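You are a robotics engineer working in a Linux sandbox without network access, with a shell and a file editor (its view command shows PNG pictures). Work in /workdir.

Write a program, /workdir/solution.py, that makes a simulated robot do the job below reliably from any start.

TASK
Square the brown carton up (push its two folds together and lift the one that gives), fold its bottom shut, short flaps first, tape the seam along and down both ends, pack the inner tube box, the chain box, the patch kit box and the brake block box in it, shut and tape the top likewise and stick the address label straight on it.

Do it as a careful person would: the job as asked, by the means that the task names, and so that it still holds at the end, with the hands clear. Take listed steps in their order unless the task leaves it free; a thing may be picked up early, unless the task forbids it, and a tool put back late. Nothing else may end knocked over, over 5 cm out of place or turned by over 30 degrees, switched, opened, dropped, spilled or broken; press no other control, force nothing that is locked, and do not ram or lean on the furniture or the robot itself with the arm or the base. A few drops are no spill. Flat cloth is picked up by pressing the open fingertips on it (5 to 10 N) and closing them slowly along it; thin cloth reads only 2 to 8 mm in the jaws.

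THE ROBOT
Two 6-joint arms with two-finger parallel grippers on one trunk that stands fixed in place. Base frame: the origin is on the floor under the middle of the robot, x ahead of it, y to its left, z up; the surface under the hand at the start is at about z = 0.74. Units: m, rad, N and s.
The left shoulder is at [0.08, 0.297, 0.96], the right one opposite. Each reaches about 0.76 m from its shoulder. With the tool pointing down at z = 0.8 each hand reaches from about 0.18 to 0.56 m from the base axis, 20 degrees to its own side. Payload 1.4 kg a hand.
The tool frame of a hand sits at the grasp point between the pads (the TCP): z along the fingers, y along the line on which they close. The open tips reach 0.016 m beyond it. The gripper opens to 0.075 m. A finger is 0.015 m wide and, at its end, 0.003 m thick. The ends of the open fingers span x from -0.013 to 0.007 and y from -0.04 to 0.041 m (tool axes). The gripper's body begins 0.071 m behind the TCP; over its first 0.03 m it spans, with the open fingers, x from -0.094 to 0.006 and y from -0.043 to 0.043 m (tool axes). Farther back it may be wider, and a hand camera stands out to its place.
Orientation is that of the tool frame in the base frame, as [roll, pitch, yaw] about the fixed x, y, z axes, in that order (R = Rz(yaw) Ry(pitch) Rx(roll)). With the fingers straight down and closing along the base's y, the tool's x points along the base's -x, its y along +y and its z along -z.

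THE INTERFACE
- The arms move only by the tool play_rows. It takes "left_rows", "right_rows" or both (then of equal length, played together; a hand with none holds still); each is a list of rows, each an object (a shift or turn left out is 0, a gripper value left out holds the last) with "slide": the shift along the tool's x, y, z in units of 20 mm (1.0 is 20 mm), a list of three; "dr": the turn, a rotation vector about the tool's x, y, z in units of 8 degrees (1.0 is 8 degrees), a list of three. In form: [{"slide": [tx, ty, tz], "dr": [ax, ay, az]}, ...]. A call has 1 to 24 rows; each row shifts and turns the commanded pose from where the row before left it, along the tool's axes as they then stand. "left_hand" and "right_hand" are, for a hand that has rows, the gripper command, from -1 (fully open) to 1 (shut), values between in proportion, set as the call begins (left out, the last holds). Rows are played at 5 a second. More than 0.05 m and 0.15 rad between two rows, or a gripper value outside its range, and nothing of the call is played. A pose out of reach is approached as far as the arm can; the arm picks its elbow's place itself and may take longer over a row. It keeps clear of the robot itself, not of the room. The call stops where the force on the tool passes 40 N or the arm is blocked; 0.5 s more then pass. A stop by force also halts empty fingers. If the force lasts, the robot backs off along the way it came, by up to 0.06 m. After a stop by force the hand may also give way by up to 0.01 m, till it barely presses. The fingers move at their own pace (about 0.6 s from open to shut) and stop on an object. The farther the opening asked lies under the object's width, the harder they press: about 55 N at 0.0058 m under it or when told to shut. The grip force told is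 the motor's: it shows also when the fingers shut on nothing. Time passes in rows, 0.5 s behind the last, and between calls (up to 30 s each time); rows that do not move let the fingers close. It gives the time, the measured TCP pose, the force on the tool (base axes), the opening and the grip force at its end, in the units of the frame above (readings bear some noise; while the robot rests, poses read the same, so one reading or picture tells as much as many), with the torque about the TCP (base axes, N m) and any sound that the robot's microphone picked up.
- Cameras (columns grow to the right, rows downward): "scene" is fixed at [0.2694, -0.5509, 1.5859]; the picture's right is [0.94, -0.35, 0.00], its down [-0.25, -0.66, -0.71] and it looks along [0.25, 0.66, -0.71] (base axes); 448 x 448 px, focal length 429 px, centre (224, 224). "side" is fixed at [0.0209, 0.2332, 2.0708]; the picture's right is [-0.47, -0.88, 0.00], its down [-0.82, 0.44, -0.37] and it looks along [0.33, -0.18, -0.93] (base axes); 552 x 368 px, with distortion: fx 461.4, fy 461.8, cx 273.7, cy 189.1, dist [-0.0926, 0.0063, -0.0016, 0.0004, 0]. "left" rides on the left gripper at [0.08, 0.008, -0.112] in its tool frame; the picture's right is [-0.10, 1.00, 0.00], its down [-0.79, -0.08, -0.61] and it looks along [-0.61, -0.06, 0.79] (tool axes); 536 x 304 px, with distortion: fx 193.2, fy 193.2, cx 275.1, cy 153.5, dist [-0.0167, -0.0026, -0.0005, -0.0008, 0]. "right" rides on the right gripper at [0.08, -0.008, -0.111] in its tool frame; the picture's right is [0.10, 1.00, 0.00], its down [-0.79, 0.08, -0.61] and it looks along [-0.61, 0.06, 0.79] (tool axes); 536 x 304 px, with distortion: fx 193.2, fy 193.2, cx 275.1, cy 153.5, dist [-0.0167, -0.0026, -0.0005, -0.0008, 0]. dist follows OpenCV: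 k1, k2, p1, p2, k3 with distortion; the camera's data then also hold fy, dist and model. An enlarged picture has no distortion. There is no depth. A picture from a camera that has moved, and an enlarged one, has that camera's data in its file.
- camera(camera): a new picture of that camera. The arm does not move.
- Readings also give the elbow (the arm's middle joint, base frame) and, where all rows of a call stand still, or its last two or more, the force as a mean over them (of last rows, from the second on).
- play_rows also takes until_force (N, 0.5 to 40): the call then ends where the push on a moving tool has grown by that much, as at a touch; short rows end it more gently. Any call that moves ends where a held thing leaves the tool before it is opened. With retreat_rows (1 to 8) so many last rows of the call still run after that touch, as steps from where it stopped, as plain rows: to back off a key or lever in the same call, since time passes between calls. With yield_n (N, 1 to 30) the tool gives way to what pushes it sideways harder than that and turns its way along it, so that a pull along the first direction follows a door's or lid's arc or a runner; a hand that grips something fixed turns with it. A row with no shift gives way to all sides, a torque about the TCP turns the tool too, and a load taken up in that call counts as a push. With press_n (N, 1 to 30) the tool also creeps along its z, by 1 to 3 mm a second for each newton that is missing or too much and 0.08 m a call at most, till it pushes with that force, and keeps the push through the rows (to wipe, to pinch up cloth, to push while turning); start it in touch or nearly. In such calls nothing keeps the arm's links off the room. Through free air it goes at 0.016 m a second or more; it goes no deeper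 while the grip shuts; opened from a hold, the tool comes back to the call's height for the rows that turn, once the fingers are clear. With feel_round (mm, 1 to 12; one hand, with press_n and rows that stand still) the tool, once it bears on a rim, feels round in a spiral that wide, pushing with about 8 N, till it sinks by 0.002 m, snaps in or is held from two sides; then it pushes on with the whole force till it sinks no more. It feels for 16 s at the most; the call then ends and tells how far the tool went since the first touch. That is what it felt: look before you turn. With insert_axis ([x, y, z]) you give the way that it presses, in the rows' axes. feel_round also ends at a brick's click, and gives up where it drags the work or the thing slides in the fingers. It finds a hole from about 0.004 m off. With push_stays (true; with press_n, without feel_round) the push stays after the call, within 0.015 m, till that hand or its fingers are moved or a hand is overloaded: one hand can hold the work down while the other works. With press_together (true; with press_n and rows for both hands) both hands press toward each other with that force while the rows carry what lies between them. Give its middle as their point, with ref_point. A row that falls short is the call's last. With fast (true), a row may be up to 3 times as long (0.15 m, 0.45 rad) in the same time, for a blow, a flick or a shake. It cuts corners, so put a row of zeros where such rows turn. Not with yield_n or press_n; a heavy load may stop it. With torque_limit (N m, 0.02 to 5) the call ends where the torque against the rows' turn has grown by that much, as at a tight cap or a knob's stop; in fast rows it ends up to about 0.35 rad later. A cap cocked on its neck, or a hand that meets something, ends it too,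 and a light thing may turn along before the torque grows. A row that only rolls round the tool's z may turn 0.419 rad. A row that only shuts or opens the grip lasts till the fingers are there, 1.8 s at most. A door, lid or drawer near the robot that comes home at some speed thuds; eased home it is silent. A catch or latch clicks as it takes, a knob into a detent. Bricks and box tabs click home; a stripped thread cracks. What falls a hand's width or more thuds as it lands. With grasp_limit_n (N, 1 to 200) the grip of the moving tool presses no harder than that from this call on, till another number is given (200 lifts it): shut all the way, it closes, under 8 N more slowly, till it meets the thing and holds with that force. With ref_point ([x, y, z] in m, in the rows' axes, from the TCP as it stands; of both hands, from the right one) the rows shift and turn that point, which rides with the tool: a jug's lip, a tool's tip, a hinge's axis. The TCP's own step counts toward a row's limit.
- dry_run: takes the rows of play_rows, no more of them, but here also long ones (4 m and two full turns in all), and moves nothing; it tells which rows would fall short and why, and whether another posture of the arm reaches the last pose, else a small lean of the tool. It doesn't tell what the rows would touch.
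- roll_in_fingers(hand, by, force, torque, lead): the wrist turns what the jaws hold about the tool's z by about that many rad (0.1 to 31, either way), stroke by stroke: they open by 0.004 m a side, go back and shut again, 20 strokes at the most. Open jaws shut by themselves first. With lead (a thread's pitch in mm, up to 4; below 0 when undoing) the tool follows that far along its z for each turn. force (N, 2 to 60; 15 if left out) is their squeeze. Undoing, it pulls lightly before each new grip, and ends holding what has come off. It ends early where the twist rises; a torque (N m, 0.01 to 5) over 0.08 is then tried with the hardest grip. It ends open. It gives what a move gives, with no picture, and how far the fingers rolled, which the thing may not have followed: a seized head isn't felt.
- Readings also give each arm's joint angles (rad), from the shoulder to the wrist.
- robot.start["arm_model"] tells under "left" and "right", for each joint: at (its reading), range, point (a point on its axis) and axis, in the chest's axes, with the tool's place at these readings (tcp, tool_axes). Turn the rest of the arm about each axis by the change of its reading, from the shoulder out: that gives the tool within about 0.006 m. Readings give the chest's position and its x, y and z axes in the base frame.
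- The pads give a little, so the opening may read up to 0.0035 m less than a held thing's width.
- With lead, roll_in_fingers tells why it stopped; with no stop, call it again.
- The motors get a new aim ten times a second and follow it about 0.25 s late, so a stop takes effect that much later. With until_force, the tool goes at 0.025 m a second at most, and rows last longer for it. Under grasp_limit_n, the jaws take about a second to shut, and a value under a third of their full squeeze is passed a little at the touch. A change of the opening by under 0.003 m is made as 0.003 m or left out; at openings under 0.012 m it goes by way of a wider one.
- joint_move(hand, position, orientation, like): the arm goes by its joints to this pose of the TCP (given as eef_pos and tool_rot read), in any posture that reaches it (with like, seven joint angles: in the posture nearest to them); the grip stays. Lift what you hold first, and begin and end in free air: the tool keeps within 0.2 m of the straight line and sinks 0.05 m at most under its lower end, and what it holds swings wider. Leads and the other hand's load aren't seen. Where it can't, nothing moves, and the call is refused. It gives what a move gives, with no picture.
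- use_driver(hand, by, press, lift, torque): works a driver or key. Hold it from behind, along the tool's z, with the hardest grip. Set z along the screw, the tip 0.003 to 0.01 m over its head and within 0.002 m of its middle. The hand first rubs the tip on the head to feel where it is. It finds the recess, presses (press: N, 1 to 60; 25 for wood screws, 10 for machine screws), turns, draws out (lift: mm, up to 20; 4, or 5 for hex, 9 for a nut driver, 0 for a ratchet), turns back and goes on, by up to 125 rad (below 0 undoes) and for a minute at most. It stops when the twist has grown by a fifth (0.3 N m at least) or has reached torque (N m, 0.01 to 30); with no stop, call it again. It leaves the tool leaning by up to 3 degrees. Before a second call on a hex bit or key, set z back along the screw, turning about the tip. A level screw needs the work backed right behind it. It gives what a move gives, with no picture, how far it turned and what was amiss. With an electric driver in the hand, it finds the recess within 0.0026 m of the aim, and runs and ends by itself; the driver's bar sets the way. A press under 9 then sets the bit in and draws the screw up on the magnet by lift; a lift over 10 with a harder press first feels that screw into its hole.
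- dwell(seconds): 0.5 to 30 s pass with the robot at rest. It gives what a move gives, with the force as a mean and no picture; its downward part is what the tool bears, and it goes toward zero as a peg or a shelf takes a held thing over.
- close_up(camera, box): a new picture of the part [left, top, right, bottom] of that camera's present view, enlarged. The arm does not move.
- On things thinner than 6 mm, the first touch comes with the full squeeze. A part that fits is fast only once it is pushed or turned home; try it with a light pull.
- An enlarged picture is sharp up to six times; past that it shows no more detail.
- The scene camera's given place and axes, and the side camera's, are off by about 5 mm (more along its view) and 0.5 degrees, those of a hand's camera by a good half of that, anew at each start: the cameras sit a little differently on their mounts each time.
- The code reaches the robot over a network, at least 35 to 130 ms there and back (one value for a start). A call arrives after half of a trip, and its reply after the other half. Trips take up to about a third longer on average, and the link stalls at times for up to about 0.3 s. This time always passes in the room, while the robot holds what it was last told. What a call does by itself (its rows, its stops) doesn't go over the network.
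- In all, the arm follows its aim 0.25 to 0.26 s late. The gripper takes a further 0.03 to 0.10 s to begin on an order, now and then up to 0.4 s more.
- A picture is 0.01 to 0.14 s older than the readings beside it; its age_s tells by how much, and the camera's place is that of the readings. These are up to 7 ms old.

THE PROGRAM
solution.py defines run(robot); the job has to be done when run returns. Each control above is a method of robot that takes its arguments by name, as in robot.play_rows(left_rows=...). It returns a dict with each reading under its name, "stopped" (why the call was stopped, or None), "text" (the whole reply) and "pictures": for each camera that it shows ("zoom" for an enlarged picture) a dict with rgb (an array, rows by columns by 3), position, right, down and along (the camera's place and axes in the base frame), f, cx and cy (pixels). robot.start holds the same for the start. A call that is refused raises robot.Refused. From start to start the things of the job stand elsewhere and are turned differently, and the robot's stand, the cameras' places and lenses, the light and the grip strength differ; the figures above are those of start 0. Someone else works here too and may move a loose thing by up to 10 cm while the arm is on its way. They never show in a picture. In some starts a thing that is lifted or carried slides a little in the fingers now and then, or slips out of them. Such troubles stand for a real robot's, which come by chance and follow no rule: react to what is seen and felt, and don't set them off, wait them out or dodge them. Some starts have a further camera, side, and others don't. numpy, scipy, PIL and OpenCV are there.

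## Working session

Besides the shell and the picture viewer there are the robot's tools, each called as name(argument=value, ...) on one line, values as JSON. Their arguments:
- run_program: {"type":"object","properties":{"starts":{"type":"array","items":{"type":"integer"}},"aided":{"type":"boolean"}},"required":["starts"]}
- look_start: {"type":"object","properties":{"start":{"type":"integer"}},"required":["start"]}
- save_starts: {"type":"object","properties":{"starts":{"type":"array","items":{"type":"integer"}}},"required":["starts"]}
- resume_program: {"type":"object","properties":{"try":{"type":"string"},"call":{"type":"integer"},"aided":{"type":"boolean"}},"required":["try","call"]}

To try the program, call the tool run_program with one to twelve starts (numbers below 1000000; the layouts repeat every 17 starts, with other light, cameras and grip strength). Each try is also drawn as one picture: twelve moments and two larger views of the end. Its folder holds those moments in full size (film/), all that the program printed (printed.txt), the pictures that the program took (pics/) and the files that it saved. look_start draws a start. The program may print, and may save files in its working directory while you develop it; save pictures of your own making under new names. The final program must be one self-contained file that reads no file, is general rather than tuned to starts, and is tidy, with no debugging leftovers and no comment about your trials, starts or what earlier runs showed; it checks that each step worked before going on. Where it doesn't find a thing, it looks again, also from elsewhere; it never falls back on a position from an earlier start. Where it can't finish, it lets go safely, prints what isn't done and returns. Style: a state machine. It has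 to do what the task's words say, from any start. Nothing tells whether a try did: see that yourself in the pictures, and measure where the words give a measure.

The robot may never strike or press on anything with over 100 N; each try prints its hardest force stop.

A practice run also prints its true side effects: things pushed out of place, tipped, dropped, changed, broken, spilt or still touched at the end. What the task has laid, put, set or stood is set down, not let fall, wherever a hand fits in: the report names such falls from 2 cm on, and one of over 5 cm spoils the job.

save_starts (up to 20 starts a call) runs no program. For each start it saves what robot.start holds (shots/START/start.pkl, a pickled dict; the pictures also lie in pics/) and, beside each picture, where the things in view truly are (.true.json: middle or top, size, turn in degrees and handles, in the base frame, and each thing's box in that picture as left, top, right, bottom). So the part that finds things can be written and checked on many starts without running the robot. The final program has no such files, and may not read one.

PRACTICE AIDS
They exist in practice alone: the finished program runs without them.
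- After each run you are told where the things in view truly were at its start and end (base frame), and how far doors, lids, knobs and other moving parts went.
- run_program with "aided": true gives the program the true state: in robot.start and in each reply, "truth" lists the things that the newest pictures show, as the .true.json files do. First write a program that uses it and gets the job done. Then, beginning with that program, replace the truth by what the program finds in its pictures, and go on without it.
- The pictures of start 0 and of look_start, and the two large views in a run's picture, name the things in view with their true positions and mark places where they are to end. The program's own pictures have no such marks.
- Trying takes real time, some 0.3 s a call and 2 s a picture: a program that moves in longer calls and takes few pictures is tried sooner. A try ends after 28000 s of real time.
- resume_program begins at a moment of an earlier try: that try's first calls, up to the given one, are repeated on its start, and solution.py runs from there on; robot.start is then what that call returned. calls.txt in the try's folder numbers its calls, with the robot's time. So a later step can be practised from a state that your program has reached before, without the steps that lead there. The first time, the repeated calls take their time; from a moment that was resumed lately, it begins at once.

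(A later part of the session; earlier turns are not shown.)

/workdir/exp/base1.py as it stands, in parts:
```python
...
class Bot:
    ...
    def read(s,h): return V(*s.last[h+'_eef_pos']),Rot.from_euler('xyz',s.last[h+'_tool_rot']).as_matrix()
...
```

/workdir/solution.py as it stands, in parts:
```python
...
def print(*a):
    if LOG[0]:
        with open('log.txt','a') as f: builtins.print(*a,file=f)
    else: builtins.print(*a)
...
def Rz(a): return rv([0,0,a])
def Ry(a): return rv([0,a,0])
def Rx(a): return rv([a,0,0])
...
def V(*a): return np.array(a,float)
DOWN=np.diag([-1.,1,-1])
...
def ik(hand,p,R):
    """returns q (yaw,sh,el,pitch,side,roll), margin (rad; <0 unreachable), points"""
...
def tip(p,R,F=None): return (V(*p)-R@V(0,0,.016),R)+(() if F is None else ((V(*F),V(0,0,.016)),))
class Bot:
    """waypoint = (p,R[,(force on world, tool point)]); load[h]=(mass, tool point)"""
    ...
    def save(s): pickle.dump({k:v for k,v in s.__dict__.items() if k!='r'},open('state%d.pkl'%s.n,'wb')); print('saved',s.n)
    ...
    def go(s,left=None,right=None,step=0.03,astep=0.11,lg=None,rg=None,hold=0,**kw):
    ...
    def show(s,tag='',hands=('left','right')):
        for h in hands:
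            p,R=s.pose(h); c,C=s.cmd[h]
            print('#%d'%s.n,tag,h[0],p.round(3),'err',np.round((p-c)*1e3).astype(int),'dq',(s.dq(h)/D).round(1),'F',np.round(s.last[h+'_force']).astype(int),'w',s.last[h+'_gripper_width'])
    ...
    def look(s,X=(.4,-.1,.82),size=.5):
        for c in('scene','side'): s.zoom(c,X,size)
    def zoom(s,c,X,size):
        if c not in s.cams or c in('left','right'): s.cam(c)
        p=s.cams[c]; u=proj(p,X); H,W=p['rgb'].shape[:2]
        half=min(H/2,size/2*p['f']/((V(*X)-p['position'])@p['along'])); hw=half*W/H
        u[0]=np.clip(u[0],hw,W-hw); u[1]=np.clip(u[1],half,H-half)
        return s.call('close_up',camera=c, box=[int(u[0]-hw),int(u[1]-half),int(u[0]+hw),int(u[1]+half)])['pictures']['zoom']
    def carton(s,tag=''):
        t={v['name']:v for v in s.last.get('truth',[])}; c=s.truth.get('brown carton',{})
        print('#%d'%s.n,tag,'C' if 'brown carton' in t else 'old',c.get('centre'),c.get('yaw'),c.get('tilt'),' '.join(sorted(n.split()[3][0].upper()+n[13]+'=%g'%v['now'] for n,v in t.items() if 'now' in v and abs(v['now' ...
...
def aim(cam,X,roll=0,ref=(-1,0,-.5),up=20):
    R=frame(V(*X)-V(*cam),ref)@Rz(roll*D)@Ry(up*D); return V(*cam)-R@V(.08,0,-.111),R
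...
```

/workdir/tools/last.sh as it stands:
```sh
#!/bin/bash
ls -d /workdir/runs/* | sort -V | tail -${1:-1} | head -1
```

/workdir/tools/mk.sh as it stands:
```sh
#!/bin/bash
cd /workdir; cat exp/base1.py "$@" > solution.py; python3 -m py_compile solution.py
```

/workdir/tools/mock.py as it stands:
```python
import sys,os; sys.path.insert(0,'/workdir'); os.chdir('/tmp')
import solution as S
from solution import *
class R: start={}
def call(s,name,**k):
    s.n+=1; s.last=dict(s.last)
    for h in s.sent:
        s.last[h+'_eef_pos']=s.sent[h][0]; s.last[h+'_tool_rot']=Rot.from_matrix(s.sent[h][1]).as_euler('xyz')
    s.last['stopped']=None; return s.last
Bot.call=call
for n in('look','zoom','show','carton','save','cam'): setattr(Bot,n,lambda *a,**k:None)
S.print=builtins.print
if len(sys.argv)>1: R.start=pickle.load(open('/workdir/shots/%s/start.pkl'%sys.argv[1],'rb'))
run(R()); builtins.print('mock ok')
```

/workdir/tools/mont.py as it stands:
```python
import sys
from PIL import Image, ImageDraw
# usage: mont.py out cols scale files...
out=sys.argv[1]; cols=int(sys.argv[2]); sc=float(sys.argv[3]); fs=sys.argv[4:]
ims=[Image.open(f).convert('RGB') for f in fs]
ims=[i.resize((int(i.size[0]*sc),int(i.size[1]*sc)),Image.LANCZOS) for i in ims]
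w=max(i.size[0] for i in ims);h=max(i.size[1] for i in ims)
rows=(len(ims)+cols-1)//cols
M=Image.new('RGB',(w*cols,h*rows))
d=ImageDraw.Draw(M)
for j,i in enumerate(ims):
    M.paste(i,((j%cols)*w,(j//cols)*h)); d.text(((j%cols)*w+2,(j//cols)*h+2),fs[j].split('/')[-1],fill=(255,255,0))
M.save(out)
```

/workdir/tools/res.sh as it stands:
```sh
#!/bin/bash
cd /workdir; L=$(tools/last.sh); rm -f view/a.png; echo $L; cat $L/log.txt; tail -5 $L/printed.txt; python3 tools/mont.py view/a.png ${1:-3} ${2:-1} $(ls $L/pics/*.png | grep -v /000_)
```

View /workdir/view/a.png

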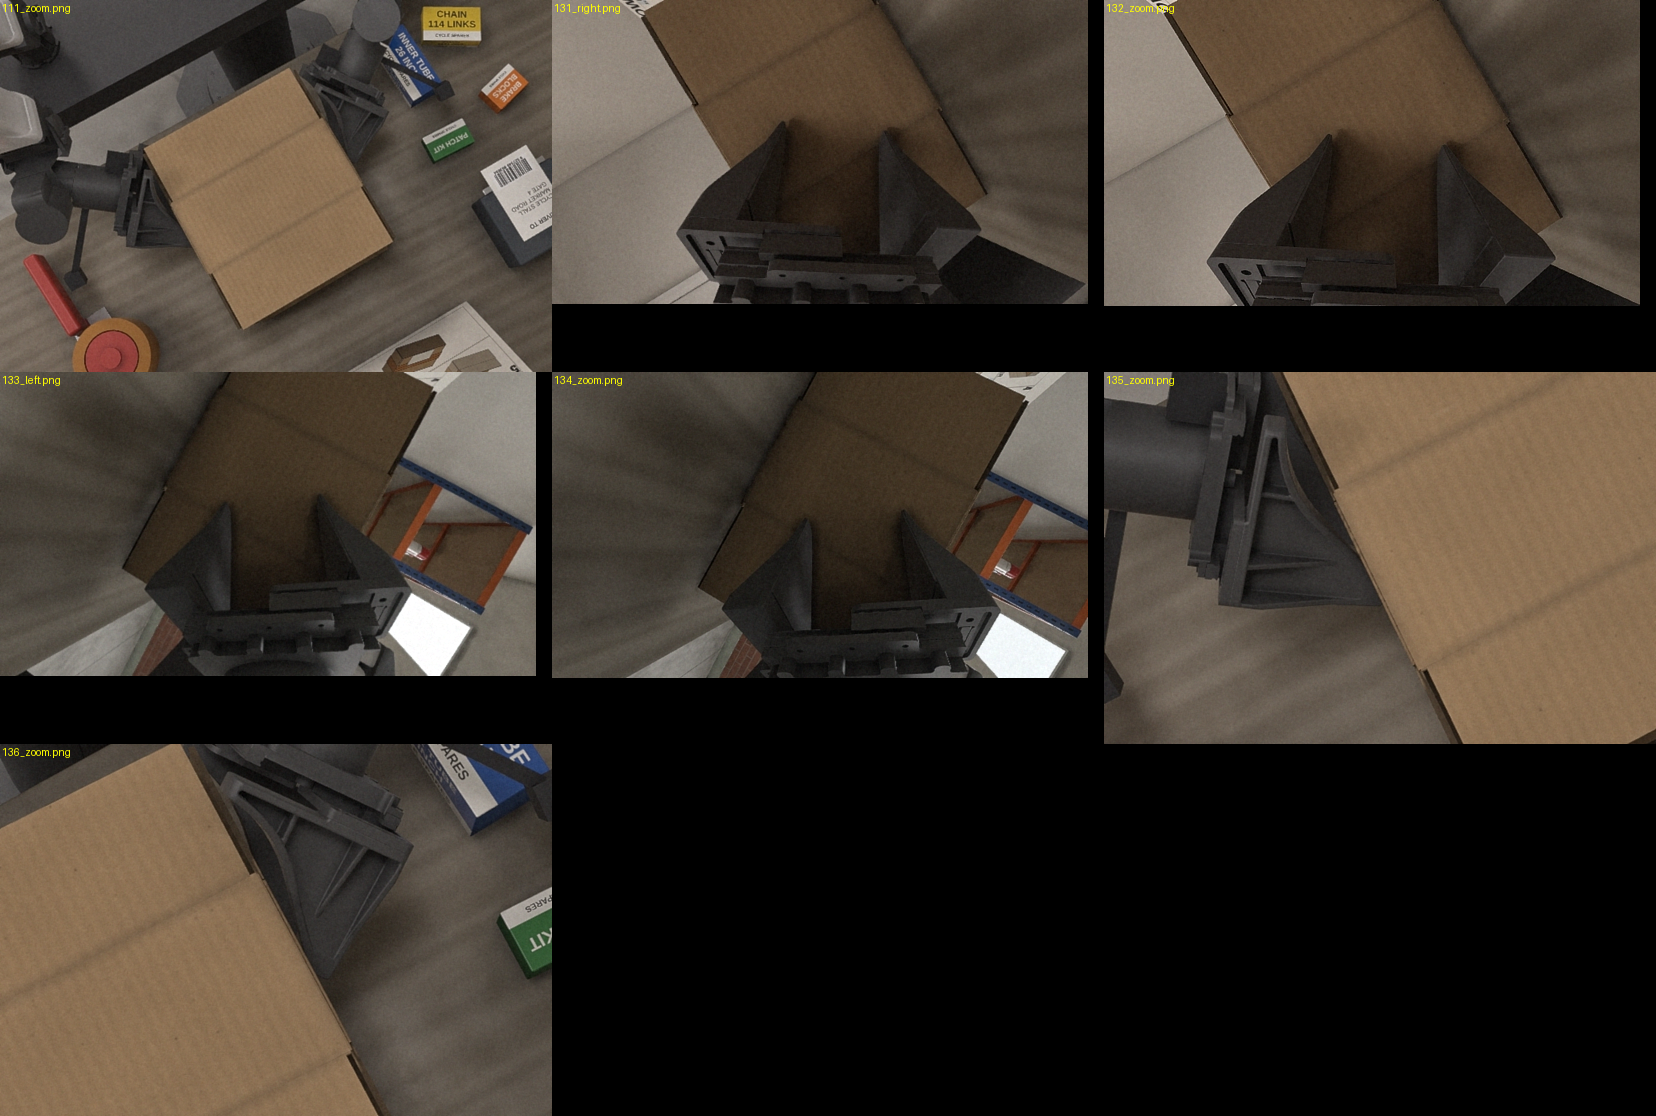

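```bash
cd /workdir; cat > exp/e8.py <<'E'
def both(c,yaw,pit,gap,F=0,dz=0,t=50,roll=0):
    Z=Rz(yaw*D)
    return {h:tip(V(*c)+Z@V(0,s*(.1135+gap),dz),Z@Ry(-pit*D)@Rx(-s*t*D)@Rz(s*roll*D)@DOWN,Z@V(0,-s*F,0)) for h,s in(('left',1),('right',-1))}
def run(robot):
    b=Bot(robot,'/workdir/runs/016_start14/state76.pkl')
    c=V(.41,-.121,.835)
    b.go(**both(c,-2,10,.03,dz=.07))
    for t,roll in((35,0),(50,0),(65,0),(75,0),(65,-45),(50,30),(50,60),(60,60),(60,85)):
        k=dict(t=t,roll=roll); w=b.truth['brown carton right wall']['centre']; c=V(w[0],w[1]+.112,.835)
        b.go(**both(c,-2,20,.025,**k)); b.go(**both(c,-2,20,.004,7,**k),step=.01)
        b.go(**both(c,-2,20,.004,7,dz=.015,**k),step=.005); b.carton(k); b.show()
        b.go(**both(c,-2,20,.004,7,**k),step=.005); b.go(**both(c,-2,20,.025,**k))
    b.go(left=tip((.33,.03,1.02),Rx(-75*D)@DOWN),right=(V(.36,-.3,1),DOWN),rg=.075)
    X=V(.33,.04,1.02)
    for cam in((.33,-.06,1.16),(.22,-.08,1.06)):
        w=aim(cam,X,0,up=-25)
        if ik('right',*w)[1]>.05: b.go(right=w); b.zoom('right',X,.08)
E
tools/mk.sh exp/e8.py; python3 tools/mock.py; python3 -c "
from solution import *
for cam in((.33,-.06,1.16),(.22,-.08,1.06)):
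  for up in(-25,25): w=aim(cam,V(.33,.04,1.02),0,up=up); print(w[0],ik('right',*w)[1])"
```

```text
mock ok
[0.4447 0.0059 1.125 ] 0.5315057127818368
[0.3546 0.0239 1.0548] -1.0846437818579462
[ 0.3427 -0.079   1.1205] 0.47052340351541355
[0.3251 0.0062 1.0443] 0.9971767820943644
```

```bash
cd /workdir; python3 - <<'E'
s=open('exp/e8.py').read(); s=s[:s.index("    b.go(left=tip((.33")]
s+='''    b.go(left=tip((.35,.1,1.0),DOWN),right=(V(.3,-.22,1),DOWN),lg=.075)
    b.zoom('scene',V(.35,.07,1.03),.14)
'''
open('exp/e8.py','w').write(s)
E
tools/mk.sh exp/e8.py; python3 tools/mock.py
```

```text
mock ok
```

resume_program(try="016_start14", call=76, aided=true)

```text
start 14: the program ran to its end; ended at 212 s after 48 calls; force stops 0; side effects: none; picture: runs/021_start14/film.png
truly, at the start (base frame, m): brown carton middle [0.4, -0.04, 0.742], turned -90.0 degrees; inner tube box middle [0.32, 0.155, 0.761], turned 2.0 degrees; brown carton inside top [0.355, -0.04, 0.823], turned -90.0 degrees; chain box middle [0.298, 0.248, 0.755], turned 59.0 degrees; patch kit box middle [0.45, 0.15, 0.752], turned -93.0 degrees; brake block box middle [0.423, 0.265, 0.755], turned -76.0 degrees; address label middle [0.575, 0.19, 0.815], turned -90.0 degrees; brown carton left bottom flap middle [0.313, -0.01, 0.748], turned to 0.0 degrees (shut 90.0, open 0.0); brown carton front bottom flap middle [0.309, -0.04, 0.742], turned to 0.0 degrees (shut 90.0, open 0.0); brown carton back bottom flap middle [0.309, -0.2, 0.751], turned to 0.0 degrees (shut 90.0, open 0.0); brown carton left wall middle [0.4, -0.01, 0.748], turned to 2.0 degrees (shut 90.0, open 0.0); brown carton right bottom flap middle [0.312, -0.23, 0.745], turned to -0.0 degrees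 (shut 90.0, open 0.0); brown carton back wall middle [0.4, -0.2, 0.751], turned to 178.0 degrees (shut 90.0, open 0.0); brown carton right wall middle [0.4, -0.23, 0.745], turned to 2.0 degrees (shut 90.0, open 0.0); brown carton left top flap middle [0.487, -0.01, 0.748], turned to 0.0 degrees (shut 90.0, open 0.0); brown carton front top flap middle [0.491, -0.04, 0.742], turned to 0.0 degrees (shut 90.0, open 0.0)
truly, at the end (base frame, m): inner tube box middle [0.32, 0.155, 0.761], turned 2.0 degrees; brown carton inside top [0.375, -0.028, 0.823], turned -93.0 degrees; chain box middle [0.298, 0.248, 0.755], turned 59.0 degrees; patch kit box middle [0.45, 0.15, 0.752], turned -93.0 degrees; brake block box middle [0.423, 0.265, 0.755], turned -76.0 degrees; address label middle [0.575, 0.19, 0.815], turned -90.0 degrees; brown carton back bottom flap middle [0.326, -0.08, 0.896], turned to 0.1 degrees (shut 90.0, open 0.0); brown carton right bottom flap middle [0.326, -0.165, 0.818], turned to 0.0 degrees (shut 90.0, open 0.0); brown carton left bottom flap middle [0.336, 0.059, 0.82], turned to -0.0 degrees (shut 90.0, open 0.0); brown carton back wall middle [0.417, -0.084, 0.896], turned to 109.9 degrees (shut 90.0, open 0.0); brown carton left wall middle [0.424, 0.055, 0.82], turned to 70.1 degrees (shut 90.0, open 0.0); brown carton right wall middle [0.414, -0.168, 0.818], turned to 70.1 degrees (shut 90.0, open 0.0); brown carton left top flap middle [0.511, 0.051, 0.82], turned to -0.0 degrees (shut 90.0, open 0.0); brown carton back top flap middle [0.509, -0.088, 0.896], turned to 0.1 degrees (shut 90.0, open 0.0); brown carton right top flap middle [0.501, -0.172, 0.818], turned to -0.0 degrees (shut 90.0, open 0.0); brown carton front bottom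 flap middle [0.329, -0.026, 0.742], turned to 0.1 degrees (shut 90.0, open 0.0)
truly, parts that move: brown carton left bottom flap turns from 90 (shut) to 0 (open) degrees: 0 at the start, 0 to 0 on the way, -0 at the end; brown carton front bottom flap turns from 90 (shut) to 0 (open) degrees: 0 at the start, 0 to 0.2 on the way, 0.1 at the end; brown carton back bottom flap turns from 90 (shut) to 0 (open) degrees: 0 at the start, 0 to 0.1 on the way, 0.1 at the end; brown carton left wall turns from 90 (shut) to 0 (open) degrees: 2 at the start, 2 to 85.8 on the way, 70.1 at the end; brown carton right bottom flap turns from 90 (shut) to 0 (open) degrees: -0 at the start, -0 to 0.1 on the way, 0 at the end; brown carton back wall turns from 90 (shut) to 0 (open) degrees: 178 at the start, 94.2 to 178 on the way, 109.9 at the end; brown carton right wall turns from 90 (shut) to 0 (open) degrees: 2 at the start, 2 to 85.8 on the way, 70.1 at the end; brown carton left top flap turns from 90 (shut) to 0 (open) degrees: 0 at the start, 0 to 0 on the way, -0 at the end
```

```bash
cd /workdir; tools/res.sh 3 1.5
```

```text
/workdir/runs/021_start14
#80 {'t': 35, 'roll': 0} C [0.413, -0.113, 0.752] -91.0 2 Wb=98.3 Wl=81.7 Wr=81.7
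#80  l [ 0.408 -0.001  0.863] err [ 2 -6  1] dq [0.4 0.6 0.5 2.  3.  2.1] F [ 1  6 -5] w 0.0
#80  r [ 0.397 -0.244  0.863] err [-1  4  1] dq [-0.4  0.2 -0.1 -0.9 -4.2 -1.7] F [ 0 -6 -3] w 0.0
#85 {'t': 50, 'roll': 0} C [0.414, -0.107, 0.748] -90.0 3 Wb=102.2 Wl=77.8 Wr=77.8
#85  l [0.413 0.002 0.865] err [ 2 -6  5] dq [0.4 0.3 0.2 0.4 1.6 1.5] F [ 0  6 -3] w 0.0
#85  r [ 0.399 -0.246  0.861] err [-3  5  2] dq [-0.2 -0.1  0.3 -1.4 -3.1 -1.3] F [ 0 -6 -4] w 0.0
#90 {'t': 65, 'roll': 0} C [0.415, -0.101, 0.749] -90.0 4 Wb=103.4 Wl=76.6 Wr=76.6
#90  l [0.417 0.009 0.86 ] err [-1 -5  3] dq [ 0.1  0.4  0.2 -0.7  0.4  0.7] F [ 1  3 -4] w 0.0
#90  r [ 0.406 -0.244  0.857] err [-2  6  1] dq [-0.1  0.1  0.5 -1.7 -1.8 -0.4] F [ 1 -4 -3] w 0.0
#95 {'t': 75, 'roll': 0} C [0.421, -0.095, 0.752] -89.0 1 Wb=101.6 Wl=78.4 Wr=78.4
#95  l [0.419 0.016 0.854] err [-1 -3  0] dq [ 0.1  0.4 -0.2  0.5  0.   0.9] F [ 1  1 -5] w 0.0
#95  r [ 0.411 -0.242  0.855] err [0 4 1] dq [-0.   0.   0.1 -1.3 -1.4 -0.4] F [ 3 -5 -4] w 0.0
#100 {'t': 65, 'roll': -45} C [0.414, -0.087, 0.759] -92.0 9 Wb=112.4 Wl=67.6 Wr=67.6
#100  l [0.422 0.013 0.865] err [-2 -9  8] dq [-0.   0.1  0.2 -0.5  0.4  0.6] F [ 0  2 -4] w 0.0
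#100  r [ 0.411 -0.234  0.859] err [-4  8  3] dq [ 0.1  0.1  0.2 -0.7 -2.2 -0.4] F [ 0 -3 -4] w 0.0
#105 {'t': 50, 'roll': 30} C [0.419, -0.061, 0.749] -91.0 4 Wb=114.4 Wl=65.6 Wr=65.6
#105  l [0.416 0.024 0.866] err [ 1 -7  7] dq [ 0.2  0.4  0.1 -0.7  0.8  0.7] F [ 0  3 -2] w 0.0
#105  r [ 0.402 -0.224  0.86 ] err [-3  4  0] dq [-0.2  0.2  0.1 -0.7 -2.9 -1.4] F [ 0 -6 -5] w 0.0
#110 {'t': 50, 'roll': 60} C [0.422, -0.043, 0.755] -91.0 7 Wb=119.1 Wl=60.9 Wr=60.9
#110  l [0.418 0.039 0.866] err [-1 -7  6] dq [-0.   0.3  0.2 -1.2  0.9  0.5] F [ 0  1 -3] w 0.0
#110  r [ 0.405 -0.206  0.861] err [-5  6  1] dq [-0.   0.3  0.2 -0.5 -1.6 -0.7] F [ 0 -1 -4] w 0.0
#115 {'t': 60, 'roll': 60} C [0.419, -0.044, 0.751] -92.0 5 Wb=111.4 Wl=68.6 Wr=68.6
#115  l [0.421 0.053 0.86 ] err [-1 -4  3] dq [ 0.1  0.4 -0.2 -0.2  0.6  1.1] F [ 2  1 -4] w 0.0
#115  r [ 0.409 -0.201  0.858] err [-4  4  0] dq [-0.1  0.1  0.2 -0.5 -1.5 -0.5] F [ 1 -2 -4] w 0.0
#120 {'t': 60, 'roll': 85} C [0.419, -0.036, 0.75] -93.0 4 Wb=110.8 Wl=69.2 Wr=69.2
#120  l [0.414 0.062 0.861] err [-1 -5  3] dq [ 0.1  0.5 -0.3 -0.8  0.6  0.6] F [ 2  1 -3] w 0.0
#120  r [ 0.402 -0.193  0.857] err [-4  3 -1] dq [-0.2  0.4  0.1 -0.1 -1.1 -0.8] F [ 0 -1 -4] w 0.0
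```

View /workdir/view/a.png

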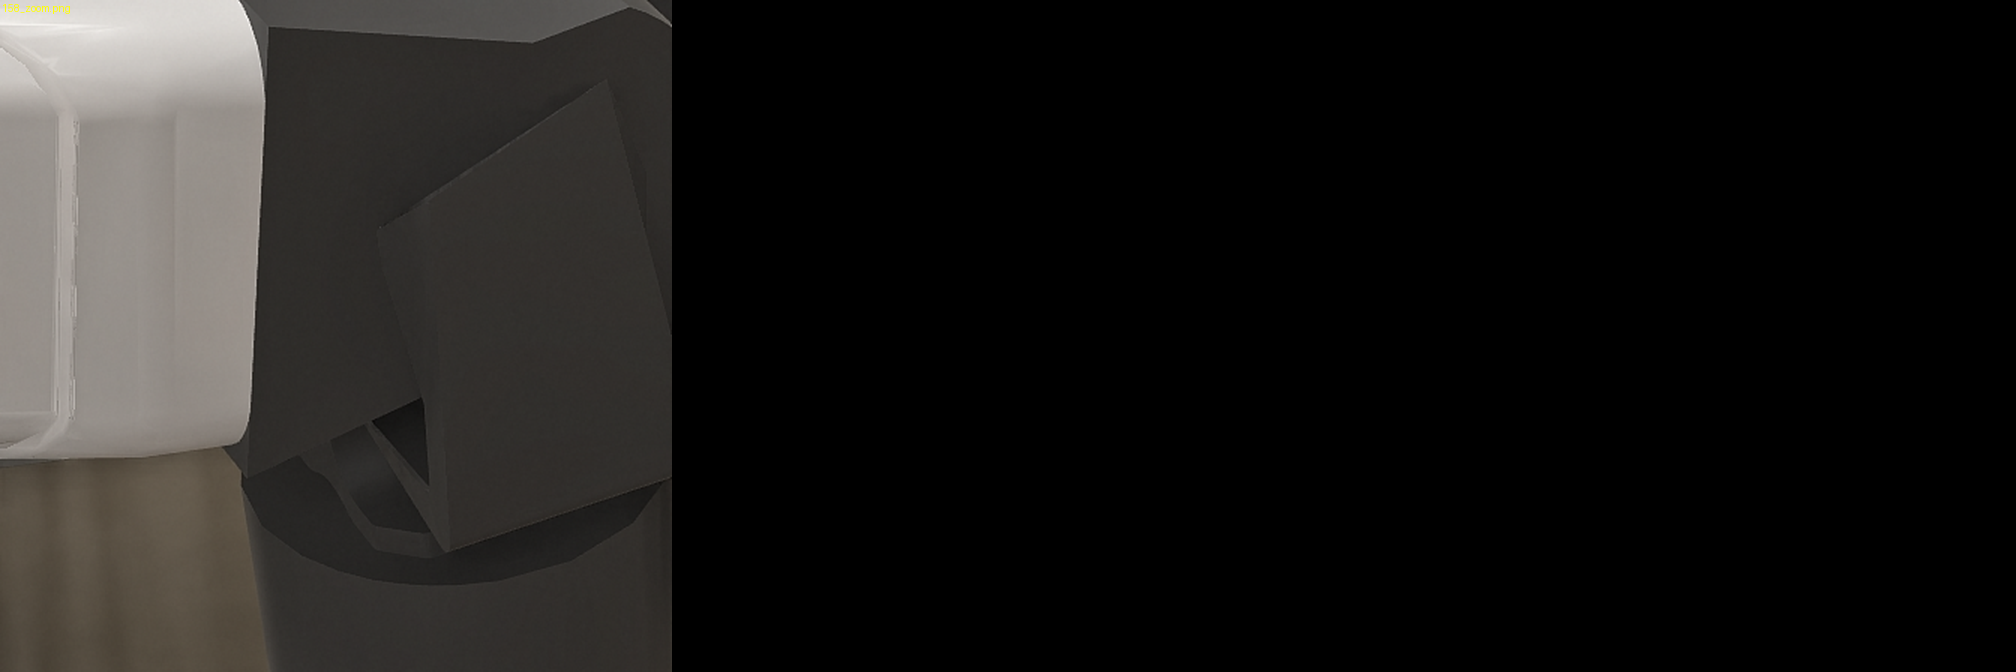

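```bash
cd /workdir
cat > exp/e7.py <<'E'
def both(c,yaw,pit,gap,F=0,dz=0,t=42,roll=0):
    Z=Rz(yaw*D)
    return {h:tip(V(*c)+Z@V(0,s*(.1135+gap),dz),Z@Ry(-pit*D)@Rx(-s*t*D)@Rz(s*roll*D)@DOWN,Z@V(0,-s*F,0)) for h,s in(('left',1),('right',-1))}
def run(robot):
    b=Bot(robot,'/workdir/runs/016_start14/state76.pkl')
    c=V(.41-.03,-.121,.825)
    b.go(**both(c,-2,10,.03,dz=.07)); b.go(**both(c,-2,50,.025)); b.go(**both(c,-2,50,.002),step=.008); b.carton(); b.show()
    b.go(**both(c,-2,50,-.002,7)); b.carton(); b.show()
    for dz in(.03,.06,.12):
        b.go(**both(c+V(0,0,dz),-2,50,-.002,7),step=.01); b.carton(dz)
    b.show()
    for pit in(25,0,-25):
        b.go(**both(V(.38,-.08,.945),-2,pit,-.002,7),step=.01); b.carton(pit)
    b.show(); b.look(); b.save()
    for F in(5,4,3,2): b.go(**both(V(.38,-.08,.945),-2,pit,-.002,F),hold=5); b.carton(F); b.show()
E
tools/mk.sh exp/e7.py; python3 tools/mock.py
```

```text
LIMIT right [ 0.3808 -0.2023  0.9558] [-0.0164  0.7166  1.2573  1.6222  0.7845  0.0429]
```

resume_program(try="016_start14", call=76, aided=true)

```text
start 14: the program ran to its end; ended at 160 s after 9 calls; force stops 0; side effects: spares carton right is still touched; spares carton left is still touched; picture: runs/022_start14/film.png
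truly, at the start (base frame, m): brown carton middle [0.4, -0.04, 0.742], turned -90.0 degrees; inner tube box middle [0.32, 0.155, 0.761], turned 2.0 degrees; brown carton inside top [0.355, -0.04, 0.823], turned -90.0 degrees; chain box middle [0.298, 0.248, 0.755], turned 59.0 degrees; patch kit box middle [0.45, 0.15, 0.752], turned -93.0 degrees; brake block box middle [0.423, 0.265, 0.755], turned -76.0 degrees; address label middle [0.575, 0.19, 0.815], turned -90.0 degrees; brown carton left bottom flap middle [0.313, -0.01, 0.748], turned to 0.0 degrees (shut 90.0, open 0.0); brown carton front bottom flap middle [0.309, -0.04, 0.742], turned to 0.0 degrees (shut 90.0, open 0.0); brown carton back bottom flap middle [0.309, -0.2, 0.751], turned to 0.0 degrees (shut 90.0, open 0.0); brown carton left wall middle [0.4, -0.01, 0.748], turned to 2.0 degrees (shut 90.0, open 0.0); brown carton right bottom flap middle [0.312, -0.23, 0.745], turned to -0.0 degrees (shut 90.0, open 0.0); brown carton back wall middle [0.4, -0.2, 0.751], turned to 178.0 degrees (shut 90.0, open 0.0); brown carton right wall middle [0.4, -0.23, 0.745], turned to 2.0 degrees (shut 90.0, open 0.0); brown carton left top flap middle [0.487, -0.01, 0.748], turned to 0.0 degrees (shut 90.0, open 0.0); brown carton front top flap middle [0.491, -0.04, 0.742], turned to 0.0 degrees (shut 90.0, open 0.0)
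truly, at the end (base frame, m): brown carton middle [0.308, -0.078, 0.893], turned -93.0 degrees; inner tube box middle [0.32, 0.155, 0.761], turned 2.0 degrees; brown carton inside top [0.377, -0.079, 0.955], turned -93.0 degrees; chain box middle [0.298, 0.248, 0.755], turned 59.0 degrees; patch kit box middle [0.45, 0.15, 0.752], turned -93.0 degrees; brake block box middle [0.423, 0.265, 0.755], turned -76.0 degrees; address label middle [0.575, 0.19, 0.815], turned -90.0 degrees; brown carton right wall middle [0.381, -0.192, 0.917], turned to 90.5 degrees (shut 90.0, open 0.0); brown carton left bottom flap middle [0.374, 0.036, 0.991], turned to 0.0 degrees (shut 90.0, open 0.0); brown carton left wall middle [0.394, 0.031, 0.906], turned to 90.6 degrees (shut 90.0, open 0.0); brown carton right bottom flap middle [0.361, -0.187, 1.002], turned to 0.1 degrees (shut 90.0, open 0.0); brown carton right top flap middle [0.401, -0.197, 0.831], turned to -0.0 degrees (shut 90.0, open 0.0); brown carton left top flap middle [0.414, 0.026, 0.821], turned to 0.0 degrees (shut 90.0, open 0.0); brown carton back wall middle [0.467, -0.083, 0.93], turned to 89.5 degrees (shut 90.0, open 0.0); brown carton back bottom flap middle [0.446, -0.078, 1.019], turned to 0.0 degrees (shut 90.0, open 0.0); brown carton front bottom flap middle [0.287, -0.072, 0.982], turned to 0.2 degrees (shut 90.0, open 0.0)
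truly, parts that move: brown carton left bottom flap turns from 90 (shut) to 0 (open) degrees: 0 at the start, 0 to 0 on the way, 0 at the end; brown carton front bottom flap turns from 90 (shut) to 0 (open) degrees: 0 at the start, 0 to 0.2 on the way, 0.2 at the end; brown carton back bottom flap turns from 90 (shut) to 0 (open) degrees: 0 at the start, 0 to 0 on the way, 0 at the end; brown carton left wall turns from 90 (shut) to 0 (open) degrees: 2 at the start, 2 to 90.7 on the way, 90.6 at the end; brown carton right bottom flap turns from 90 (shut) to 0 (open) degrees: -0 at the start, -0 to 0.1 on the way, 0.1 at the end; brown carton back wall turns from 90 (shut) to 0 (open) degrees: 178 at the start, 89.3 to 178 on the way, 89.5 at the end; brown carton right wall turns from 90 (shut) to 0 (open) degrees: 2 at the start, 2 to 90.7 on the way, 90.5 at the end; brown carton left top flap turns from 90 (shut) to 0 (open) degrees: 0 at the start, 0 to 0 on the way, 0 at the end
```

```bash
cd /workdir; tools/res.sh 2 .8
```

```text
/workdir/runs/022_start14
#79  C [0.41, -0.115, 0.742] -92.0 0 Wb=94.2 Wl=85.8 Wr=85.8
#79  l [0.376 0.005 0.835] err [1 0 2] dq [ 0.2 -0.2 -0.1 -0.2 -0.6  0.8] F [-3  3  2] w 0.0
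#79  r [ 0.363 -0.246  0.832] err [-3  1  0] dq [-0.1 -0.1 -0.4  1.9  0.8 -1. ] F [ 3 -2 -4] w 0.0
#80  C [0.412, -0.116, 0.742] -92.0 0 Wb=93.6 Wl=86.4 Wr=86.4
#80  l [0.376 0.003 0.834] err [1 1 1] dq [0.8 0.1 0.7 3.1 3.5 2.3] F [-4 14  5] w 0.0
#80  r [ 0.365 -0.242  0.833] err [-2  1  0] dq [-0.5 -0.2 -0.  -0.7 -4.7 -2.1] F [  2 -12  -2] w 0.0
#81 0.03 C [0.398, -0.12, 0.766] -92.0 10 Wb=92.6 Wl=87.4 Wr=87.4
#82 0.06 C [0.397, -0.121, 0.796] -92.0 10 Wb=92.2 Wl=87.8 Wr=87.8
#83 0.12 C [0.396, -0.122, 0.855] -91.0 11 Wb=92.3 Wl=87.7 Wr=87.7
#83  l [0.376 0.002 0.951] err [ 1  0 -2] dq [0.5 0.4 0.7 2.6 4.2 2.3] F [ 0  9 -5] w 0.0
#83  r [ 0.369 -0.243  0.952] err [ 2 -1  0] dq [-0.4  0.2 -0.  -2.  -5.2 -1.9] F [  0 -10  -4] w 0.0
#84 25 C [0.34, -0.079, 0.868] -94.0 51 Wb=89.3 Wl=90.7 Wr=90.7
#85 0 C [0.309, -0.078, 0.892] -93.0 76 Wb=89.5 Wl=90.6 Wr=90.5
LIMIT right [ 0.3808 -0.2023  0.9558] [-0.0164  0.7166  1.2573  1.6222  0.7845  0.0429]ls: cannot access '/workdir/runs/022_start14/pics/*.png': No such file or directory
Traceback (most recent call last):
  File "/workdir/tools/mont.py", line 7, in <module>
    w=max(i.size[0] for i in ims);h=max(i.size[1] for i in ims)
ValueError: max() iterable argument is empty
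```

```bash
cd /workdir; python3 - <<'E'
s=open('exp/e7.py').read(); s=s[:s.index("    for pit in(25")]
s+='''    for pit in(25,0,-12):
        b.go(**both(V(.37,-.06,.935),-2,pit,-.002,7),step=.01); b.carton(pit)
    for z in(.915,.905,.9): b.go(**both(V(.37,-.06,z),-2,pit,-.002,7),step=.005); b.carton(z)
    b.go(**both(V(.37,-.06,z),-2,pit,.0,0),step=.005); b.carton()
    b.go(**both(V(.37,-.06,z),-2,0,.03,0),step=.005); b.carton(); b.save()
    def flap(h,a,r=.06,t=33):
        s=1 if h=='left' else -1; T=b.truth['brown carton %s bottom flap'%h]; p=V(*T['pivot'])
        return {h:tip(p+V(0,-s*(r*np.sin(a*D)-.007*np.cos(a*D)),r*np.cos(a*D)+.005*np.sin(a*D)),Rx(-s*t*D)@Rz(-s*90*D)@DOWN)}
    b.go(**flap('left',-25,t=45),**flap('right',-25,t=45))
    a0=-25
    for a in(30,60,90,110):
        b.go(left=[flap('left',x,t=45)['left'] for x in np.linspace(a0,a,6)]); b.carton('held%d'%a); a0=max(-20,a-70)
        b.go(left=[flap('left',x,t=45)['left'] for x in np.linspace(a,a0,6)]); b.carton('rel')
    b.go(left=[flap('left',x)['left'] for x in np.linspace(a0,90,8)],right=[flap('right',x)['right'] for x in np.linspace(-25,90,8)]); b.carton()
    for a in(120,135,145): b.go(**flap('left',a,t=28),**flap('right',a,t=28)); b.carton(a)
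    b.show(); b.look((.37,-.06,.9))
    for a in(110,90,60): b.go(**flap('left',a),**flap('right',a)); b.carton(a)
    b.save()
'''
open('exp/e7.py','w').write(s)
s=open('tools/mock.py').read()
open('tools/mock.py','w').write(s)
E
tools/mk.sh exp/e7.py; python3 tools/mock.py; sed -i 's/; python3 tools\/mont.py\(.*\)$/; python3 tools\/mont.py\1 2>\/dev\/null/; s/\$(ls \$L\/pics\/\*.png/$(ls $L\/pics\/*.png 2>\/dev\/null/' tools/res.sh
```

```text
mock ok
```

resume_program(try="016_start14", call=76, aided=true)

```text
start 14: the program ran to its end; ended at 188 s after 24 calls; force stops 0; side effects: none; picture: runs/023_start14/film.png
truly, at the start (base frame, m): brown carton middle [0.4, -0.04, 0.742], turned -90.0 degrees; inner tube box middle [0.32, 0.155, 0.761], turned 2.0 degrees; brown carton inside top [0.355, -0.04, 0.823], turned -90.0 degrees; chain box middle [0.298, 0.248, 0.755], turned 59.0 degrees; patch kit box middle [0.45, 0.15, 0.752], turned -93.0 degrees; brake block box middle [0.423, 0.265, 0.755], turned -76.0 degrees; address label middle [0.575, 0.19, 0.815], turned -90.0 degrees; brown carton left bottom flap middle [0.313, -0.01, 0.748], turned to 0.0 degrees (shut 90.0, open 0.0); brown carton front bottom flap middle [0.309, -0.04, 0.742], turned to 0.0 degrees (shut 90.0, open 0.0); brown carton back bottom flap middle [0.309, -0.2, 0.751], turned to 0.0 degrees (shut 90.0, open 0.0); brown carton left wall middle [0.4, -0.01, 0.748], turned to 2.0 degrees (shut 90.0, open 0.0); brown carton right bottom flap middle [0.312, -0.23, 0.745], turned to -0.0 degrees (shut 90.0, open 0.0); brown carton back wall middle [0.4, -0.2, 0.751], turned to 178.0 degrees (shut 90.0, open 0.0); brown carton right wall middle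 [0.4, -0.23, 0.745], turned to 2.0 degrees (shut 90.0, open 0.0); brown carton left top flap middle [0.487, -0.01, 0.748], turned to 0.0 degrees (shut 90.0, open 0.0); brown carton front top flap middle [0.491, -0.04, 0.742], turned to 0.0 degrees (shut 90.0, open 0.0)
truly, at the end (base frame, m): inner tube box middle [0.32, 0.155, 0.761], turned 2.0 degrees; brown carton inside top [0.334, -0.214, 0.823], turned 14.0 degrees; chain box middle [0.298, 0.248, 0.755], turned 59.0 degrees; patch kit box middle [0.45, 0.15, 0.752], turned -93.0 degrees; brake block box middle [0.423, 0.265, 0.755], turned -76.0 degrees; address label middle [0.575, 0.19, 0.815], turned -90.0 degrees; brown carton left wall middle [0.28, -0.182, 0.789], turned to 32.8 degrees (shut 90.0, open 0.0); brown carton left top flap middle [0.258, -0.097, 0.789], turned to -0.0 degrees (shut 90.0, open 0.0); brown carton left bottom flap middle [0.302, -0.266, 0.789], turned to -0.4 degrees (shut 90.0, open 0.0); brown carton back wall middle [0.453, -0.137, 0.832], turned to 147.2 degrees (shut 90.0, open 0.0); brown carton back bottom flap middle [0.475, -0.226, 0.833], turned to -0.5 degrees (shut 90.0, open 0.0); brown carton front top flap middle [0.3, -0.082, 0.742], turned to 0.8 degrees (shut 90.0, open 0.0); brown carton back top flap middle [0.43, -0.049, 0.832], turned to 0.5 degrees (shut 90.0, open 0.0); brown carton front bottom flap middle [0.345, -0.259, 0.742], turned to 0.8 degrees (shut 90.0, open 0.0); brown carton right bottom flap middle [0.517, -0.211, 0.786], turned to 0.3 degrees (shut 90.0, open 0.0); brown carton right wall middle [0.495, -0.126, 0.785], turned to 32.8 degrees (shut 90.0, open 0.0)
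truly, parts that move: brown carton left bottom flap turns from 90 (shut) to 0 (open) degrees: 0 at the start, -0.4 to 2.7 on the way, -0.4 at the end; brown carton front bottom flap turns from 90 (shut) to 0 (open) degrees: 0 at the start, -1.8 to 0.8 on the way, 0.8 at the end; brown carton back bottom flap turns from 90 (shut) to 0 (open) degrees: 0 at the start, -0.5 to 0.1 on the way, -0.5 at the end; brown carton left wall turns from 90 (shut) to 0 (open) degrees: 2 at the start, 2 to 89.6 on the way, 32.8 at the end; brown carton right bottom flap turns from 90 (shut) to 0 (open) degrees: -0 at the start, -0 to 2.4 on the way, 0.3 at the end; brown carton back wall turns from 90 (shut) to 0 (open) degrees: 178 at the start, 90.4 to 178 on the way, 147.2 at the end; brown carton right wall turns from 90 (shut) to 0 (open) degrees: 2 at the start, 2 to 89.6 on the way, 32.8 at the end; brown carton left top flap turns from 90 (shut) to 0 (open) degrees: 0 at the start, 0 to 0 on the way, -0 at the end
```

```bash
cd /workdir; tools/res.sh 2 .8
```

```text
/workdir/runs/023_start14
#79  C [0.41, -0.115, 0.742] -92.0 0 Wb=94.2 Wl=85.8 Wr=85.8
#79  l [0.375 0.006 0.833] err [0 0 1] dq [ 0.2 -0.   0.1 -0.3 -0.6  1. ] F [-3  3  3] w 0.0
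#79  r [ 0.363 -0.245  0.832] err [-4  1 -1] dq [-0.1  0.  -0.1  1.4  0.9 -1. ] F [ 3 -2 -4] w 0.0
#80  C [0.413, -0.118, 0.742] -92.0 0 Wb=92.5 Wl=87.5 Wr=87.5
#80  l [0.378 0.002 0.835] err [3 1 2] dq [0.8 0.  0.5 3.1 4.  2.5] F [-4 14  2] w 0.0
#80  r [ 0.366 -0.242  0.832] err [-1  1  0] dq [-0.4 -0.2 -0.3 -0.4 -4.9 -2. ] F [  2 -12  -2] w 0.0
#81 0.03 C [0.41, -0.12, 0.769] -91.0 2 Wb=92.2 Wl=87.8 Wr=87.8
#82 0.06 C [0.395, -0.122, 0.795] -92.0 12 Wb=92.4 Wl=87.6 Wr=87.6
#83 0.12 C [0.394, -0.121, 0.854] -91.0 13 Wb=93 Wl=87 Wr=87
#83  l [0.377 0.002 0.95 ] err [ 2  0 -3] dq [0.4 0.4 0.7 2.8 4.8 2.2] F [ 0  9 -5] w 0.0
#83  r [ 0.369 -0.244  0.952] err [ 2 -1  0] dq [-0.5  0.1 -0.  -1.9 -5.1 -1.7] F [ 1 -7 -4] w 0.0
#84 25 C [0.301, -0.057, 0.88] -93.0 73 Wb=90.4 Wl=89.6 Wr=89.6
#85 0 C [0.286, -0.057, 0.913] -92.0 97 Wb=90.8 Wl=89.2 Wr=89.2
#86 -12 C [0.284, -0.057, 0.929] -92.0 109 Wb=90.7 Wl=89.3 Wr=89.3
#87 0.915 C [0.276, -0.055, 0.914] -90.0 108 Wb=93.8 Wl=86.2 Wr=86.2
#88 0.905 C [0.273, -0.053, 0.9] -89.0 103 Wb=95.8 Wl=84.2 Wr=84.2
#89 0.9 C [0.271, -0.052, 0.897] -89.0 102 Wb=96.2 Wl=83.8 Wr=83.8
#90  C [0.27, -0.053, 0.907] -88.0 104 Wb=96.8 Wl=83.2 Wr=83.2
#91  C [0.242, -0.063, 0.871] -80.0 90 Wb=98 Wl=82 Wr=82
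saved 91
#93 held30 C [0.237, -0.096, 0.871] -76.0 90 Wb=98 Wl=82 Wr=82
#94 rel C [0.217, -0.112, 0.872] -63.0 90 Bl=1.4 Br=2.4 Wb=108.5 Wl=71.5 Wr=71.5
#95 held60 C [0.251, -0.139, 0.871] -35.0 90 Bl=2.7 Br=1.2 Wb=125.8 Wl=54.2 Wr=54.2
#96 rel C [0.252, -0.138, 0.872] -35.0 90 Bl=1.4 Br=1.2 Wb=130.6 Wl=49.4 Wr=49.4
#97 held90 C [0.254, -0.137, 0.871] -32.0 88 Bf=-1.8 Bl=2.3 Br=0.6 Tf=-2.4 Wb=171.6 Wl=8.4 Wr=8.4
   #98 None ['heard: thud']
#98 rel C [0.322, -0.171, 0.742] 14.0 0 Bf=0.8 Tf=0.8 Wb=147.2 Wl=32.8
   #99 None ['left hand out of reach, approached as far as the arm can: row 6 (row 6: the arm would meet the other arm; short by 0.026 m and 0.0 rad)']
#99 held110 C [0.322, -0.171, 0.742] 14.0 0 Bf=0.8 Tf=0.8 Wb=147.2 Wl=32.8 Wr=32.8
   #100 None ['the left forearm leant on something, up to 9 N']
#100 rel C [0.322, -0.171, 0.742] 14.0 0 Bf=0.8 Tf=0.8 Wb=147.2 Wl=32.8
LIMIT left [ 0.292  -0.2747  0.8221] [-1.1878  1.391   0.2357  0.9061 -0.1883  0.3595]
```

```bash
cd /workdir
cat > exp/e7.py <<'E'
def both(c,yaw,pit,gap,F=0,dz=0,t=63,roll=-90):
    Z=Rz(yaw*D)
    return {h:tip(V(*c)+Z@V(0,s*(.1135+gap),dz),Z@Ry(-pit*D)@Rx(-s*t*D)@Rz(s*roll*D)@DOWN,Z@V(0,-s*F,0)) for h,s in(('left',1),('right',-1))}
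def run(robot):
    b=Bot(robot,'/workdir/runs/016_start14/state76.pkl')
    c=V(.41-.01,-.121,.825)
    b.go(**both(c,-2,10,.03,dz=.07),lg=.06,rg=.06); b.go(**both(c,-2,55,.025)); b.go(**both(c,-2,55,.002),step=.008); b.carton(); b.show()
    b.go(**both(c,-2,55,-.001,7)); b.carton(); b.show()
    for dz in(.03,.09):
        b.go(**both(c+V(0,0,dz),-2,55,-.001,7),step=.01); b.carton(dz)
    b.show()
    for pit in(25,-5,-35):
        b.go(**both(V(.36,-.04,.915),-2,pit,-.001,7),step=.01); b.carton(pit)
    for z in(.89,.88): b.go(**both(V(.36,-.04,z),-2,pit,-.001,7),step=.005); b.carton(z)
    b.go(**both(V(.36,-.04,z),-2,pit,.0,0),step=.005); b.carton()
    b.go(**both(V(.36,-.04,z),-2,pit,.03,0),step=.005); b.carton()
    b.go(**both(V(.36,-.04,.96),-2,0,.04,0,t=45),lg=0,rg=0); b.carton(); b.save()
E
tools/mk.sh exp/e7.py; python3 tools/mock.py
```

```text
LIMIT right [ 0.3932 -0.2786  0.9022] [-0.3122  0.4322  1.85    1.2546  1.0354 -2.17  ]
```

```bash
cd /workdir; python3 -c "
from solution import *
for t in (57,60,63):
 for c in((.4,-.121,.825),(.36,-.04,.9),(.34,0,.9)):
  print(t,c,' '.join('%d:%.2f,%.2f'%(pit,*[ik(h,*w[:2])[1] for h,w in both(c,-2,pit,0.02,t=t).items()]) for pit in(65,55,45,30,0,-15,-35,-45)))"
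```

```text
57 (0.4, -0.121, 0.825) 65:-0.00,0.02 55:0.27,-0.03 45:0.51,-0.04 30:0.66,-0.01 0:0.65,0.11 -15:0.55,0.18 -35:0.43,-0.13 -45:0.28,-0.33
57 (0.36, -0.04, 0.9) 65:0.10,-0.00 55:0.19,0.11 45:0.31,0.25 30:0.51,0.48 0:0.57,0.54 -15:0.52,0.40 -35:0.20,0.02 -45:-0.04,-0.16
57 (0.34, 0, 0.9) 65:-0.01,-0.08 55:0.10,0.03 45:0.23,0.15 30:0.45,0.36 0:0.55,0.56 -15:0.50,0.52 -35:0.10,0.24 -45:-0.10,0.04
60 (0.4, -0.121, 0.825) 65:-0.02,-0.13 55:0.24,-0.17 45:0.50,-0.16 30:0.65,-0.11 0:0.60,0.05 -15:0.50,0.13 -35:0.39,-0.14 -45:0.34,-0.33
60 (0.36, -0.04, 0.9) 65:0.12,0.02 55:0.20,0.13 45:0.31,0.27 30:0.50,0.49 0:0.52,0.49 -15:0.47,0.40 -35:0.23,0.03 -45:0.00,-0.15
60 (0.34, 0, 0.9) 65:0.01,-0.06 55:0.11,0.03 45:0.24,0.15 30:0.45,0.36 0:0.49,0.51 -15:0.48,0.47 -35:0.11,0.26 -45:-0.08,0.06
63 (0.4, -0.121, 0.825) 65:-0.04,-0.35 55:0.21,-0.35 45:0.46,-0.31 30:0.64,-0.22 0:0.55,-0.02 -15:0.46,0.07 -35:0.35,-0.16 -45:0.30,-0.33
63 (0.36, -0.04, 0.9) 65:0.13,0.05 55:0.21,0.16 45:0.31,0.29 30:0.50,0.42 0:0.46,0.44 -15:0.42,0.39 -35:0.27,0.03 -45:0.04,-0.14
63 (0.34, 0, 0.9) 65:0.03,-0.05 55:0.13,0.04 45:0.25,0.16 30:0.46,0.35 0:0.44,0.45 -15:0.43,0.42 -35:0.12,0.28 -45:-0.07,0.08
```

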